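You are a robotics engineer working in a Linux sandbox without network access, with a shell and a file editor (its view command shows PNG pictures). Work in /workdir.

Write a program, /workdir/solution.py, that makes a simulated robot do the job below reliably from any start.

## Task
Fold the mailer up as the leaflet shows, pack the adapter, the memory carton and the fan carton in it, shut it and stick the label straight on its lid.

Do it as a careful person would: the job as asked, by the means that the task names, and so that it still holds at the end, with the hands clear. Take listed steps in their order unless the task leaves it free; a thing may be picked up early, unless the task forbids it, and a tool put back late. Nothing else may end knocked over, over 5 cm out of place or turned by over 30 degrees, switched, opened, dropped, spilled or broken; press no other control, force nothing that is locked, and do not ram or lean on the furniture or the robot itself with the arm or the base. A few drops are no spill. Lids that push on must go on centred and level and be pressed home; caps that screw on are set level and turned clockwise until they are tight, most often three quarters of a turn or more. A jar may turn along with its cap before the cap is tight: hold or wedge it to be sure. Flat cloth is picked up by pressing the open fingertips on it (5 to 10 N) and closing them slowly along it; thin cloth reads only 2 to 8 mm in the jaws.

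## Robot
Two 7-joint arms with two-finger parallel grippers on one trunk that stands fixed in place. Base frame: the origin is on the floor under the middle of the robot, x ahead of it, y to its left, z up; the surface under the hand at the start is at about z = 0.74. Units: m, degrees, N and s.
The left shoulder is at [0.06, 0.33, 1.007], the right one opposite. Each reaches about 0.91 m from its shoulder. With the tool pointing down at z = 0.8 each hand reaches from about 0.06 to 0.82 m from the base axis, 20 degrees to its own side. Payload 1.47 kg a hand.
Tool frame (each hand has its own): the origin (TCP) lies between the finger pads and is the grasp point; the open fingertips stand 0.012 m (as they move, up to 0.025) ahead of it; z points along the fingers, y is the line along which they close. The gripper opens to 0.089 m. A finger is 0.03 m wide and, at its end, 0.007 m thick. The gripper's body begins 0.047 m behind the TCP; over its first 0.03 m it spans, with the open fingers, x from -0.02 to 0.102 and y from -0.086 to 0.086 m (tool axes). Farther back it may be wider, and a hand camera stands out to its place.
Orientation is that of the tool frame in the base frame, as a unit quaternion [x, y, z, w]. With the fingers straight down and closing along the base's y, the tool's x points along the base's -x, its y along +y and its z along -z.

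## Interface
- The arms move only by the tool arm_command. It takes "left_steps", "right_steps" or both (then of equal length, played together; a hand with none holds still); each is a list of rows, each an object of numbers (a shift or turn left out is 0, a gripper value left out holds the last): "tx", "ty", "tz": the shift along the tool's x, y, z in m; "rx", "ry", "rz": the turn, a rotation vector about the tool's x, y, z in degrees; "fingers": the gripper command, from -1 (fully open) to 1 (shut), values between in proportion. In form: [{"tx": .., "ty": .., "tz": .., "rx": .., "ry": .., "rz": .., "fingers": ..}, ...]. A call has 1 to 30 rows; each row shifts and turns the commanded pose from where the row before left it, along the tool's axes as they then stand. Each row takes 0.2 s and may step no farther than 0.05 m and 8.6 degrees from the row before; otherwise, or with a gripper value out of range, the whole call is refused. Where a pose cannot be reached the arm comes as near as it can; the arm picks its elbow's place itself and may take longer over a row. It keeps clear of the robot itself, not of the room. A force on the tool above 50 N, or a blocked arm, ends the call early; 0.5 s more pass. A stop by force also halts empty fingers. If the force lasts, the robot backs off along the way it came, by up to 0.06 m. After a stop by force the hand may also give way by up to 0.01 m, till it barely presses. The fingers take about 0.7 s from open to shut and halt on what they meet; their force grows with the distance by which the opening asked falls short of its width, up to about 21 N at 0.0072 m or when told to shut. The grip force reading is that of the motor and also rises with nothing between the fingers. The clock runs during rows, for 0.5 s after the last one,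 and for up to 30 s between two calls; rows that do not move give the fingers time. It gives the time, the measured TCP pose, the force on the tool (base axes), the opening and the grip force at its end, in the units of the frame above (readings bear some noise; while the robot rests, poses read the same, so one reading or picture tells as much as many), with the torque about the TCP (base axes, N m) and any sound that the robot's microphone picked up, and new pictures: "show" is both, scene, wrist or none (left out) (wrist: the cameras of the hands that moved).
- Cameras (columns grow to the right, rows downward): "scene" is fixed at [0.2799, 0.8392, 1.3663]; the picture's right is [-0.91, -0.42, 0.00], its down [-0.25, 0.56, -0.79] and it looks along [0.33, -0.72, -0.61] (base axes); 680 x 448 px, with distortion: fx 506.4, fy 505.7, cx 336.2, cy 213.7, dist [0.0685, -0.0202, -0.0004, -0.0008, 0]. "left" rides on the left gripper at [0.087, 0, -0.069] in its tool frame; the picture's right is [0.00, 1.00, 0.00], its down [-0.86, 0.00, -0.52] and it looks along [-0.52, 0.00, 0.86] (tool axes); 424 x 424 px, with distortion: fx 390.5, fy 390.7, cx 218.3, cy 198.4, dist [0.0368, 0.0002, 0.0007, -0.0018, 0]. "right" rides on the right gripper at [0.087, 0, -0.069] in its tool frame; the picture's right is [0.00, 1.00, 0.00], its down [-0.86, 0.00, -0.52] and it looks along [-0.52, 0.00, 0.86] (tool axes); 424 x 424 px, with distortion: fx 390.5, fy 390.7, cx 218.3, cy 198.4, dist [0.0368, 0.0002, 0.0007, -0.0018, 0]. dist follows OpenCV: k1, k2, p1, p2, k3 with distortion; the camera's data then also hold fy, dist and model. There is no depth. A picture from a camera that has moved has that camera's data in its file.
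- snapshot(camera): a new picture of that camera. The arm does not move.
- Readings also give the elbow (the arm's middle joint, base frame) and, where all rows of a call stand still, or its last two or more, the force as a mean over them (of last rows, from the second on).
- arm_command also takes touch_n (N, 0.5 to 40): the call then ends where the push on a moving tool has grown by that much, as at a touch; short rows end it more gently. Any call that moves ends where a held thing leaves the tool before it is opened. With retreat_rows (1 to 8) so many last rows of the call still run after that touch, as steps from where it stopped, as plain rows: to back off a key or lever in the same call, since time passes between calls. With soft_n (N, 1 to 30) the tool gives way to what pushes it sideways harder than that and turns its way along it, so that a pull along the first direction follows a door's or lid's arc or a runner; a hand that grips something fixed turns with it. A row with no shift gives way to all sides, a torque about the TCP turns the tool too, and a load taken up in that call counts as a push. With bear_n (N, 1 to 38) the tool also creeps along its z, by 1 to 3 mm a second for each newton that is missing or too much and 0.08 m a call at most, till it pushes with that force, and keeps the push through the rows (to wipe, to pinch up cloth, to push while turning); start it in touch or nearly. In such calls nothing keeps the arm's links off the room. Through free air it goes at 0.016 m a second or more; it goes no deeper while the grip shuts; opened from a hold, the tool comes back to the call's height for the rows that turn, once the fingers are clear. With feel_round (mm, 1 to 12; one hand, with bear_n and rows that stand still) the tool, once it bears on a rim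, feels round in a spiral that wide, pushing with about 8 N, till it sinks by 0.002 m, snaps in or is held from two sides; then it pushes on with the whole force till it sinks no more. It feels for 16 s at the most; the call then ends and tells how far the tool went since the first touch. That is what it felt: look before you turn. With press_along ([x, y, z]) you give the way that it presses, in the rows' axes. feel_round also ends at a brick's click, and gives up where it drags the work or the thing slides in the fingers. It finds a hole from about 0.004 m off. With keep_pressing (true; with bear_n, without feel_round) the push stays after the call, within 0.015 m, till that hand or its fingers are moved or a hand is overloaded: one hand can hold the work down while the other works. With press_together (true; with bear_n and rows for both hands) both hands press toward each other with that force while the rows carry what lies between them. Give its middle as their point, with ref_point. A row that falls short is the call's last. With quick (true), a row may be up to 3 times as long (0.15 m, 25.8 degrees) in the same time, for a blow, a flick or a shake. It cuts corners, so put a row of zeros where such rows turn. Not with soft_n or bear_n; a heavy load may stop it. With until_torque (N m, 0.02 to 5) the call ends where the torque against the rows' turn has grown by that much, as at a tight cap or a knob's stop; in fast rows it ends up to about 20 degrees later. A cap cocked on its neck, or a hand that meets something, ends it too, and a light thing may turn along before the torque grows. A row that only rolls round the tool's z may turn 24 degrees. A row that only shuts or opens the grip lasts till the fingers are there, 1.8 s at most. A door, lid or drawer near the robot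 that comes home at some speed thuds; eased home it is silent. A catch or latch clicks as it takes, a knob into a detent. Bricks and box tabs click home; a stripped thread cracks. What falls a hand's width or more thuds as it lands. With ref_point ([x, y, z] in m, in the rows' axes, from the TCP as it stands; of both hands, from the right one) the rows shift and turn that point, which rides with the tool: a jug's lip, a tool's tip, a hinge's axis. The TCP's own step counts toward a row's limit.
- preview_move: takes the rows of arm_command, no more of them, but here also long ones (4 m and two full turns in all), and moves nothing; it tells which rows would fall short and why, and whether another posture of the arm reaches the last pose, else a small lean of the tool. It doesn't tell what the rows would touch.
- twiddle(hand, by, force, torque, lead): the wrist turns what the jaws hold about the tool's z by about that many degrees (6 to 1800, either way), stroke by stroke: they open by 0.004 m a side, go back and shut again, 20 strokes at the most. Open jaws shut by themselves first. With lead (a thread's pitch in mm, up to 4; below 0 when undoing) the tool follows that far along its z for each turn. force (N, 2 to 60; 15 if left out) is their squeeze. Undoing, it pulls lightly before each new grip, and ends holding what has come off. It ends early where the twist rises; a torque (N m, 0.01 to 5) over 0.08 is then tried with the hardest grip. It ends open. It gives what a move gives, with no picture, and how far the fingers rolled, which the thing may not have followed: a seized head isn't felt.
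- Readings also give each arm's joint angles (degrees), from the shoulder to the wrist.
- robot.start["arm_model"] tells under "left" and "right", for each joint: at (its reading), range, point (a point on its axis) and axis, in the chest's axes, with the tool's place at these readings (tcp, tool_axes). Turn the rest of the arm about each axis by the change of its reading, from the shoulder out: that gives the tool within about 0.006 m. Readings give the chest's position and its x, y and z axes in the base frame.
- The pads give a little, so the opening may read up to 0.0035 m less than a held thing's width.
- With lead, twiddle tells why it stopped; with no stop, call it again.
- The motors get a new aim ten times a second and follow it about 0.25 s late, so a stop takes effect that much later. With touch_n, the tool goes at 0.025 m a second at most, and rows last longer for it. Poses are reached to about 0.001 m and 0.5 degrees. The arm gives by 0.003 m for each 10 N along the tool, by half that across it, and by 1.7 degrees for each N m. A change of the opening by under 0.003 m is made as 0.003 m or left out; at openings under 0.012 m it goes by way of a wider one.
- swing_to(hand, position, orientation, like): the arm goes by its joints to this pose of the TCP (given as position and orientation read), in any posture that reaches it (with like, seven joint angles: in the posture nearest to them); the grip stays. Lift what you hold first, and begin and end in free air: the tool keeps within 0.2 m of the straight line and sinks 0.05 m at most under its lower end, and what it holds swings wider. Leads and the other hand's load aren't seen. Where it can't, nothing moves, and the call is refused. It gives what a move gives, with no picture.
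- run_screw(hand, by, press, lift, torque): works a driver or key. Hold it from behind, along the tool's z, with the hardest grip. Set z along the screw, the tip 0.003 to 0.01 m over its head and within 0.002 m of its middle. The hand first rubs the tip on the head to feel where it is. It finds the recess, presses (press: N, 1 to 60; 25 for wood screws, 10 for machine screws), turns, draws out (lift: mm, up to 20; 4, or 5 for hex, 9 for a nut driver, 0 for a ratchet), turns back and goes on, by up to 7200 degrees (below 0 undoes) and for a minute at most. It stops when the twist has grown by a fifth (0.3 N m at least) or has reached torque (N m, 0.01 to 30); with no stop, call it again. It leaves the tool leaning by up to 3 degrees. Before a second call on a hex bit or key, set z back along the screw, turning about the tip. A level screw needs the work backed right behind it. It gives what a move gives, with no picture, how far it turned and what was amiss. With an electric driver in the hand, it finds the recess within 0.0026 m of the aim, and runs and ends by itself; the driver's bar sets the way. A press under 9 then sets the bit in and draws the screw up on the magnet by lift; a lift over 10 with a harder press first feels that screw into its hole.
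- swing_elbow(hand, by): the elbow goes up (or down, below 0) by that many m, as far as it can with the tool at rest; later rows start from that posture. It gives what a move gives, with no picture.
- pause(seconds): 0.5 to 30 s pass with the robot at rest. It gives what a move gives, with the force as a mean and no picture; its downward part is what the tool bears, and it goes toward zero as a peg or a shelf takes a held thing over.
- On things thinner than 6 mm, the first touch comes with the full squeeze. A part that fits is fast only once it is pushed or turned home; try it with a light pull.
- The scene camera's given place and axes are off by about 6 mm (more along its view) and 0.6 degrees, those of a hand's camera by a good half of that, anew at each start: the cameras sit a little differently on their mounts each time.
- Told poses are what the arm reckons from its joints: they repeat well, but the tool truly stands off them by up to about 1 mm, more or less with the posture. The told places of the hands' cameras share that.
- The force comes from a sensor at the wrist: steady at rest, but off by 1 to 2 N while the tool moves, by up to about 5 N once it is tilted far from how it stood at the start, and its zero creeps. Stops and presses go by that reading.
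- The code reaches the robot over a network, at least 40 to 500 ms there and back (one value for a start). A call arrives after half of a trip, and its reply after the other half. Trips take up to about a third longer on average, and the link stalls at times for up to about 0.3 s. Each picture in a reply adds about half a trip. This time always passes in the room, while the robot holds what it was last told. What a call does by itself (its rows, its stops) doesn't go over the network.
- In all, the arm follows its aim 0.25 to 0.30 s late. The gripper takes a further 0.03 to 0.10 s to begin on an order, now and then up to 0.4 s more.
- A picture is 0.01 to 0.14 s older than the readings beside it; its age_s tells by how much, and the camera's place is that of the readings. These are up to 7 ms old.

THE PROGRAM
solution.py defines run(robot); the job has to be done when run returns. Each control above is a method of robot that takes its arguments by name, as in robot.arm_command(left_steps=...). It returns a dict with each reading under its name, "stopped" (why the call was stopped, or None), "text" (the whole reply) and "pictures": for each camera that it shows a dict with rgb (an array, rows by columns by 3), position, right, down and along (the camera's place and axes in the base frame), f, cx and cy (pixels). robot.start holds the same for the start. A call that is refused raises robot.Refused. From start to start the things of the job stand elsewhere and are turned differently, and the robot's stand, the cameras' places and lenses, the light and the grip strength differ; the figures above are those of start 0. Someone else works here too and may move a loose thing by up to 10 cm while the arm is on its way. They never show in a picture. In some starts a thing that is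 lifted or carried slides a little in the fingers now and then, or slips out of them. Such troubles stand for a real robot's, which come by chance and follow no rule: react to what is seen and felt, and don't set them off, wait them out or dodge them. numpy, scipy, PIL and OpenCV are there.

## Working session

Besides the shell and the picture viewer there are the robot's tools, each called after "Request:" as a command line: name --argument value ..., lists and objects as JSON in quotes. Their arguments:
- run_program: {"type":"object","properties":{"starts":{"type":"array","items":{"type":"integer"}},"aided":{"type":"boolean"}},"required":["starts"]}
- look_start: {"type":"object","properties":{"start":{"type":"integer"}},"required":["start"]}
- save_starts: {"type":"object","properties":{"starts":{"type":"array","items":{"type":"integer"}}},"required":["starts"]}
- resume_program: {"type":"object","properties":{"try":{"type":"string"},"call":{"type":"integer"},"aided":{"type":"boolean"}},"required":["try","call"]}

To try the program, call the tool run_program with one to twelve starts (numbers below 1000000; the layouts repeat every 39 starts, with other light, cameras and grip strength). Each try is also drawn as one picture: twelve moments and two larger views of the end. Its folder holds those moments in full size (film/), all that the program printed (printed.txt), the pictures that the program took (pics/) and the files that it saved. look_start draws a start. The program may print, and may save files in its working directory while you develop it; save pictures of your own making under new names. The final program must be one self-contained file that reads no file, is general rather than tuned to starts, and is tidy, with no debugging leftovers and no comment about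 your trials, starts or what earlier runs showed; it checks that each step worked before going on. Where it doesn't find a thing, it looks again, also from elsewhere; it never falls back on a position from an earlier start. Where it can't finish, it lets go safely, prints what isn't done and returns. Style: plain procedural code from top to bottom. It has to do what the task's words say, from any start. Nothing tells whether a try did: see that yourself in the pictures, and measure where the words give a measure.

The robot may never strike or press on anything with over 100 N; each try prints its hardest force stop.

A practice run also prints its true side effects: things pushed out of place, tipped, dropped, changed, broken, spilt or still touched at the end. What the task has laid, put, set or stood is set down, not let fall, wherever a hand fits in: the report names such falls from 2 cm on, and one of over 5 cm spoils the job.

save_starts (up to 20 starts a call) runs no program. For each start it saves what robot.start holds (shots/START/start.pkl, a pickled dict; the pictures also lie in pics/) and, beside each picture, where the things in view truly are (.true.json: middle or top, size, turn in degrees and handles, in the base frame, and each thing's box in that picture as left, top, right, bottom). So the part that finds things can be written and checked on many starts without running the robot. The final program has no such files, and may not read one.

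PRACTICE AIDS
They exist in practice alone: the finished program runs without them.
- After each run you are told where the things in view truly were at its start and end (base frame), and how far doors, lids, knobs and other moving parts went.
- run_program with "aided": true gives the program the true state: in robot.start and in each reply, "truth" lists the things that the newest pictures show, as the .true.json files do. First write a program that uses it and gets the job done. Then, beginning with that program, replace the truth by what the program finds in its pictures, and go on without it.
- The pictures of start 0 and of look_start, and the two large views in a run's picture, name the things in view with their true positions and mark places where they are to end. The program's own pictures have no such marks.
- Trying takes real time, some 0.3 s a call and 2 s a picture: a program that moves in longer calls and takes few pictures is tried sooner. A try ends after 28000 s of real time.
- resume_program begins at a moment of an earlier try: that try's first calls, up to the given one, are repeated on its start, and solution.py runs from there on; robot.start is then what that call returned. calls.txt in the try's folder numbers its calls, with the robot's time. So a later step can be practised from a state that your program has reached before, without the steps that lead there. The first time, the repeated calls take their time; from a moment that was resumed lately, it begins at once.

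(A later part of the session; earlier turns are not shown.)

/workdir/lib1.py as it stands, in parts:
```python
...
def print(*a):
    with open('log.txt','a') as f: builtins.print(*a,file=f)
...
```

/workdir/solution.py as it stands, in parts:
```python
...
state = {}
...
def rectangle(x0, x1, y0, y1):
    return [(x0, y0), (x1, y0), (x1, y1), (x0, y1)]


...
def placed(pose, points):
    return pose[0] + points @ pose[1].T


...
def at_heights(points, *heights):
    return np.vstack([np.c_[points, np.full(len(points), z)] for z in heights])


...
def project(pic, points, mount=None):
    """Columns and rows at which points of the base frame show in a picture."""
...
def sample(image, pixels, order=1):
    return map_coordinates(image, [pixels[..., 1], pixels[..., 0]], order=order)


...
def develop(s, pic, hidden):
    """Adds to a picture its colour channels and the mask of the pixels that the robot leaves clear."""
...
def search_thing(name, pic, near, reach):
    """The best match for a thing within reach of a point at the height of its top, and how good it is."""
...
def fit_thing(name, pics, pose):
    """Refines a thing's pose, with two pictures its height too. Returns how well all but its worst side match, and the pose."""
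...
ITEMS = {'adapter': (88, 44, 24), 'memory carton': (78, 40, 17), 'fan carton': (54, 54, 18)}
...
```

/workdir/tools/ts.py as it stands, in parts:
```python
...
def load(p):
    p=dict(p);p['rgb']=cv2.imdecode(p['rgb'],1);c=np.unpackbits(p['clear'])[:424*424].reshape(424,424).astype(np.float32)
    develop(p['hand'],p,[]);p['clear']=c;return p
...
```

Request:
resume_program --try "103_start152" --call 300

```text
start 152: the program ran to its end; ended at 870 s after 181 calls; force stops 0; side effects: post adapter was dropped, not set down; adapter was let fall 9 cm into its place; picture: runs/104_start152/film.png
truly, at the start (base frame, m): mailer middle [0.515, -0.001, 0.741], turned -88.0 degrees; adapter middle [0.61, 0.336, 0.758], turned -87.0 degrees; mailer inside top [0.519, -0.001, 0.743], turned -88.0 degrees; memory carton middle [0.534, 0.331, 0.754], turned -87.0 degrees; fan carton middle [0.453, 0.327, 0.755], turned -87.0 degrees; label middle [0.628, -0.253, 0.815], turned -58.0 degrees; mailer right front ear middle [0.429, -0.119, 0.741], turned to -0.0 degrees (shut 90.0, open 0.0); grey work tray middle [0.528, 0.331, 0.744], turned -87.0 degrees; mailer front wall middle [0.425, -0.003, 0.741], turned to 0.0 degrees (shut 90.0, open 0.0); mailer right outer wall middle [0.518, -0.126, 0.741], turned to -0.0 degrees (shut 90.0, open 0.0); mailer right wall top middle [0.52, -0.16, 0.741], turned to 0.0 degrees (shut 90.0, open 0.0); mailer right inner wall middle [0.521, -0.195, 0.741], turned to 0.0 degrees (shut 90.0, open 0.0); mailer right back ear middle [0.607, -0.114, 0.741], turned to 0.0 degrees (shut 90.0, open 0.0); mailer back wall middle [0.605, 0.002, 0.741], turned to -0.0 degrees (shut 90.0, open 0.0); mailer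 left front ear middle [0.422, 0.113, 0.741], turned to -0.0 degrees (shut 90.0, open 0.0); mailer left outer wall middle [0.511, 0.124, 0.741], turned to -0.0 degrees (shut 90.0, open 0.0)
truly, at the end (base frame, m): mailer middle [0.505, 0.019, 0.741], turned -88.0 degrees; adapter middle [0.449, 0.191, 0.752], turned 154.0 degrees; mailer inside top [0.509, 0.019, 0.743], turned -88.0 degrees; memory carton middle [0.534, 0.331, 0.754], turned -87.0 degrees; fan carton middle [0.453, 0.327, 0.755], turned -87.0 degrees; label middle [0.628, -0.253, 0.815], turned -58.0 degrees; mailer left lid wing middle [0.562, 0.126, 0.863], turned to 0.8 degrees (shut 90.0, open 0.0); mailer right lid wing middle [0.568, -0.085, 0.863], turned to 0.1 degrees (shut 90.0, open 0.0); mailer tuck flap middle [0.565, 0.021, 0.947], turned to 0.9 degrees (shut 90.0, open 0.0); mailer left wall top middle [0.503, 0.109, 0.804], turned to 93.4 degrees (shut 90.0, open 0.0); mailer right wall top middle [0.508, -0.071, 0.805], turned to 89.6 degrees (shut 90.0, open 0.0); mailer lid middle [0.565, 0.021, 0.862], turned to 0.3 degrees (shut 90.0, open 0.0); mailer left front ear middle [0.47, 0.108, 0.772], turned to 89.5 degrees (shut 90.0, open 0.0); mailer left outer wall middle [0.503, 0.112, 0.773], turned to 89.6 degrees (shut 90.0, open 0.0); mailer left inner wall middle [0.503, 0.105, 0.773], turned to 85.9 degrees (shut 90.0, open 0.0); mailer right outer wall middle [0.508, -0.075, 0.773], turned to 89.6 degrees (shut 90.0, open 0.0)
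truly, parts that move: mailer right front ear turns from 90 (shut) to 0 (open) degrees: -0 at the start, -1.5 to 156.4 on the way, 89.5 at the end; mailer front wall turns from 90 (shut) to 0 (open) degrees: 0 at the start, 0 to 124.6 on the way, 90 at the end; mailer right outer wall turns from 90 (shut) to 0 (open) degrees: -0 at the start, -0.3 to 90.4 on the way, 89.6 at the end; mailer right wall top turns from 90 (shut) to 0 (open) degrees: 0 at the start, -0.1 to 99.4 on the way, 89.6 at the end; mailer right inner wall turns from 90 (shut) to 0 (open) degrees: 0 at the start, 0 to 109.3 on the way, 89.8 at the end; mailer right back ear turns from 90 (shut) to 0 (open) degrees: 0 at the start, -69.3 to 157.8 on the way, 89.5 at the end; mailer back wall turns from 90 (shut) to 0 (open) degrees: -0 at the start, -0 to 159.9 on the way, 89.5 at the end; mailer left front ear turns from 90 (shut) to 0 (open) degrees: -0 at the start, -1.5 to 156.6 on the way, 89.5 at the end
Stopped: the adapter was not found. Not done: pack the first item; pack the second item; pack the third item; x.
```

```bash
cd /workdir && ./lg 30 104; python3 - <<'E'
import cv2,numpy as np,glob
fs=sorted(glob.glob('runs/104_start152/s0*'))[:2]
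cv2.imwrite('v/a.png',cv2.resize(np.vstack([cv2.imread(f) for f in fs]),None,fx=.7,fy=.7,interpolation=cv2.INTER_AREA))
E
```

```text
--- 104_start152
TROUBLE c320 forced drop pack_next bring path 0.4/-0.1/100
 # 1 trouble 
c335 box [505 18] -88.3 sh0.97 BW=90/ FW=90/ 
c342 adapter 0.47 [-41 -37 54] 0 err [0 0 0] 0.0
c364 adapter 0.59 [-175 -47 20] -117 err [0 0 0] 0.0
c378 adapter 0.66 [-176 -50 18] 63 err [0 0 0] 0.0
TROUBLE c378 the adapter was not found pack_next within_reach find_thing
 # 2 trouble 
c389 box [505 18] -88.4 sh0.97 BW=90/ FW=90/ 
c396 adapter 0.48 [-57 -40 27] 180 err [0 0 0] 0.0
c414 adapter 0.51 [-174 -46 21] 63 err [0 0 0] 0.0
c428 adapter 0.43 [-172 -42 17] 63 err [0 0 0] 0.0
TROUBLE c428 the adapter was not found pack_next within_reach find_thing
 # 3 trouble 
c439 box [506 18] -88.3 sh0.97 BW=90/ FW=90/ 
c446 adapter 0.50 [-59 -40 19] 179 err [0 0 0] 0.0
c464 adapter 0.45 [-172 -42 20] 62 err [0 0 0] 0.0
c478 adapter 0.60 [-176 -51 17] 63 err [0 0 0] 0.0
TROUBLE c478 the adapter was not found pack_next within_reach find_thing
 # 4 trouble 
GAVE UP
```

View /workdir/v/a.png

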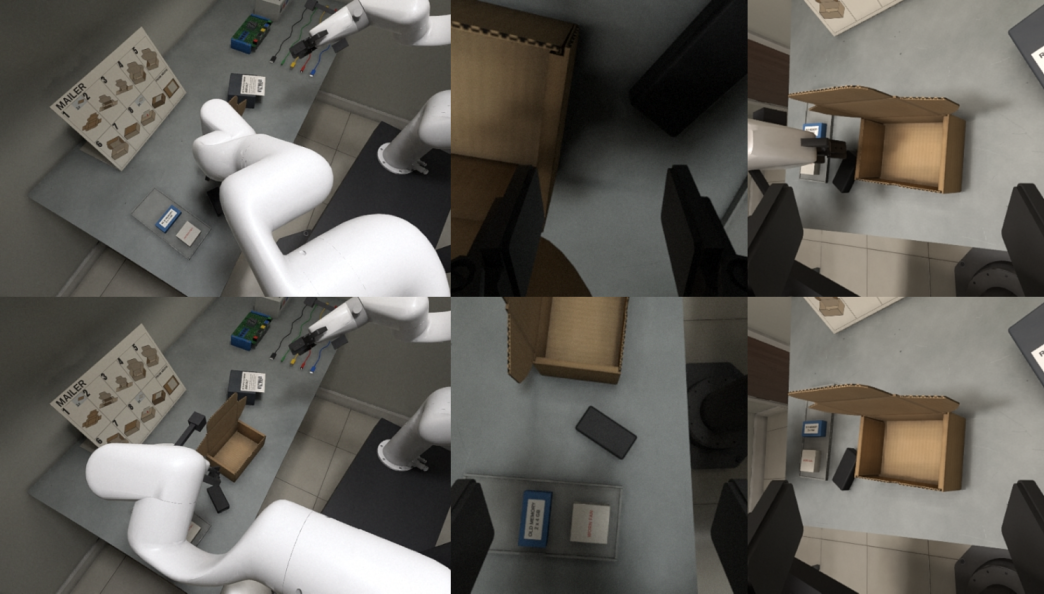

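```bash
cd /workdir && ./mk r1.py && cat tools/ts.py | head -30; cat > tools/tint.py <<'E'
import glob,pickle
exec(open('solution.py').read())
out={}
for f in sorted(glob.glob('runs/10[1-9]_*/t*.pkl')):
    d=pickle.load(open(f,'rb'));state.clear();state.update(d['state']);name=d['name']
    if name not in ITEMS: continue
    p=d['pics'][0];p['rgb']=cv2.imdecode(p['rgb'],1);p=develop(p['hand'],p,[])
    best=max((fit_thing(name,[p],search_thing(name,p,state['frame'][0]+(3+ITEMS[name][2])*Z+off,70)[1]) for off in (0,)),key=lambda x:x[0])
    pose=best[1];l,w,_=ITEMS[name]
    t=sample(p['warm'],project(p,placed(pose,at_heights(rectangle(-l/2+6,l/2-6,-4,4),0)))).mean()-state['grey'][-1]
    out.setdefault((name,best[0]>.8),[]).append(round(float(t),2))
for k,v in out.items(): print(k,sorted(v))
E
python3 tools/tint.py
```

```text
import sys,glob,pickle
exec(open('solution.py').read())
def load(p):
    p=dict(p);p['rgb']=cv2.imdecode(p['rgb'],1);c=np.unpackbits(p['clear'])[:424*424].reshape(424,424).astype(np.float32)
    develop(p['hand'],p,[]);p['clear']=c;return p
rows={}
for d in sorted(glob.glob('runs/09[59]*')+glob.glob('runs/101*')):
    lines=[l for l in open(d+'/log.txt') if re.match(r'c\d+ (adapter|memory|fan|label)',l)]
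    for f,l in zip(sorted(glob.glob(d+'/t*.pkl')),lines):
        D=pickle.load(open(f,'rb'));state.clear();state.update(D['state']);pic=load(D['pics'][0]);n=D['name']
        if n=='label': continue
        m=re.search(r' (\d\.\d\d) \[(.*?)\] (-?\d+)',l);t=vec(*map(float,m[2].split()));pose=to_base(t,rot(Z,int(m[3])))
        def at(ch,xs): return sample(pic[ch],project(pic,placed(pose,np.array([(x,y,0) for x in xs for y in range(-10,11,2)])))).mean()
        w=at('warm',(-34,34))-at('warm',range(-15,16,2));li=at('light',(-34,34))-at('light',range(-15,16,2))
        others=['%s %.2f'%(o[:3],fit_thing(o,[pic],pose)[0]) for o in ITEMS]
        rows.setdefault((n,abs(t[:2]).max()<70),[]).append((float(m[1]),round(float(w),2),round(float(li),2),*others,d[-3:]))
for k,v in rows.items():
    v.sort();print(k,len(v));[print('   ',*r) for r in v[:5]+v[-1:]];a=np.array([r[1:3] for r in v if r[0]>.75]);print('   range',a.min(0).tolist(),a.max(0).tolist()) if len(a) else 0
for d in sorted(glob.glob('runs/09[59]*')+glob.glob('runs/101*')):
    lines=[l for l in open(d+'/log.txt') if re.match(r'c\d+ (adapter|memory|fan|label)',l)]
    for f,l in zip(sorted(glob.glob(d+'/t*.pkl')),lines):
        D=pickle.load(open(f,'rb'));state.clear();state.update(D['state']);pic=load(D['pics'][0]);n=D['name']
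        m=re.search(r' (\d\.\d\d) \[(.*?)\] (-?\d+)',l);t=vec(*map(float,m[2].split()));pose=to_base(t,rot(Z,int(m[3])))
        if .4<float(m[1])<.85 and n in('adapter','label'):
            print('>',d[-3:],l.split(' err')[0],*[(-np.diff(sample(pic[c],project(pic,placed(pose,probes(o,3)))).mean(2),axis=0)/st)[0] for c,st,o in LOOKS[n]])
('adapter', np.False_) [-0.13, -0.13, -0.13, -0.11, -0.09, -0.08, -0.08, -0.05, -0.03, -0.03, -0.03, -0.03, -0.01, -0.01, 0.07, 0.34, 0.35, 0.37, 0.38, 0.43, 0.51, 0.52, 0.53, 0.61, 0.67, 0.68, 0.68]
('adapter', np.True_) [0.0, 0.02, 0.03, 0.05, 0.05, 0.06, 0.06, 0.06, 0.06, 0.06, 0.06, 0.06, 0.06, 0.07, 0.07, 0.07, 0.07, 0.08, 0.09, 0.1, 0.1, 0.11, 0.11]
('memory carton', np.True_) [-0.68, -0.68, -0.67, -0.67, -0.66, -0.66, -0.66, -0.65, -0.65, -0.65, -0.64, -0.64, -0.64, -0.64, -0.63, -0.63, -0.63, -0.63, -0.63, -0.61, -0.61, -0.6]
('fan carton', np.True_) [0.04, 0.09, 0.09, 0.09, 0.1, 0.1, 0.1, 0.1, 0.11, 0.11, 0.11, 0.11, 0.11, 0.11, 0.11, 0.11, 0.12, 0.13, 0.13, 0.13, 0.13, 0.14, 0.14]
('memory carton', False) [0.05]
('fan carton', np.False_) [-0.04, -0.04]
```

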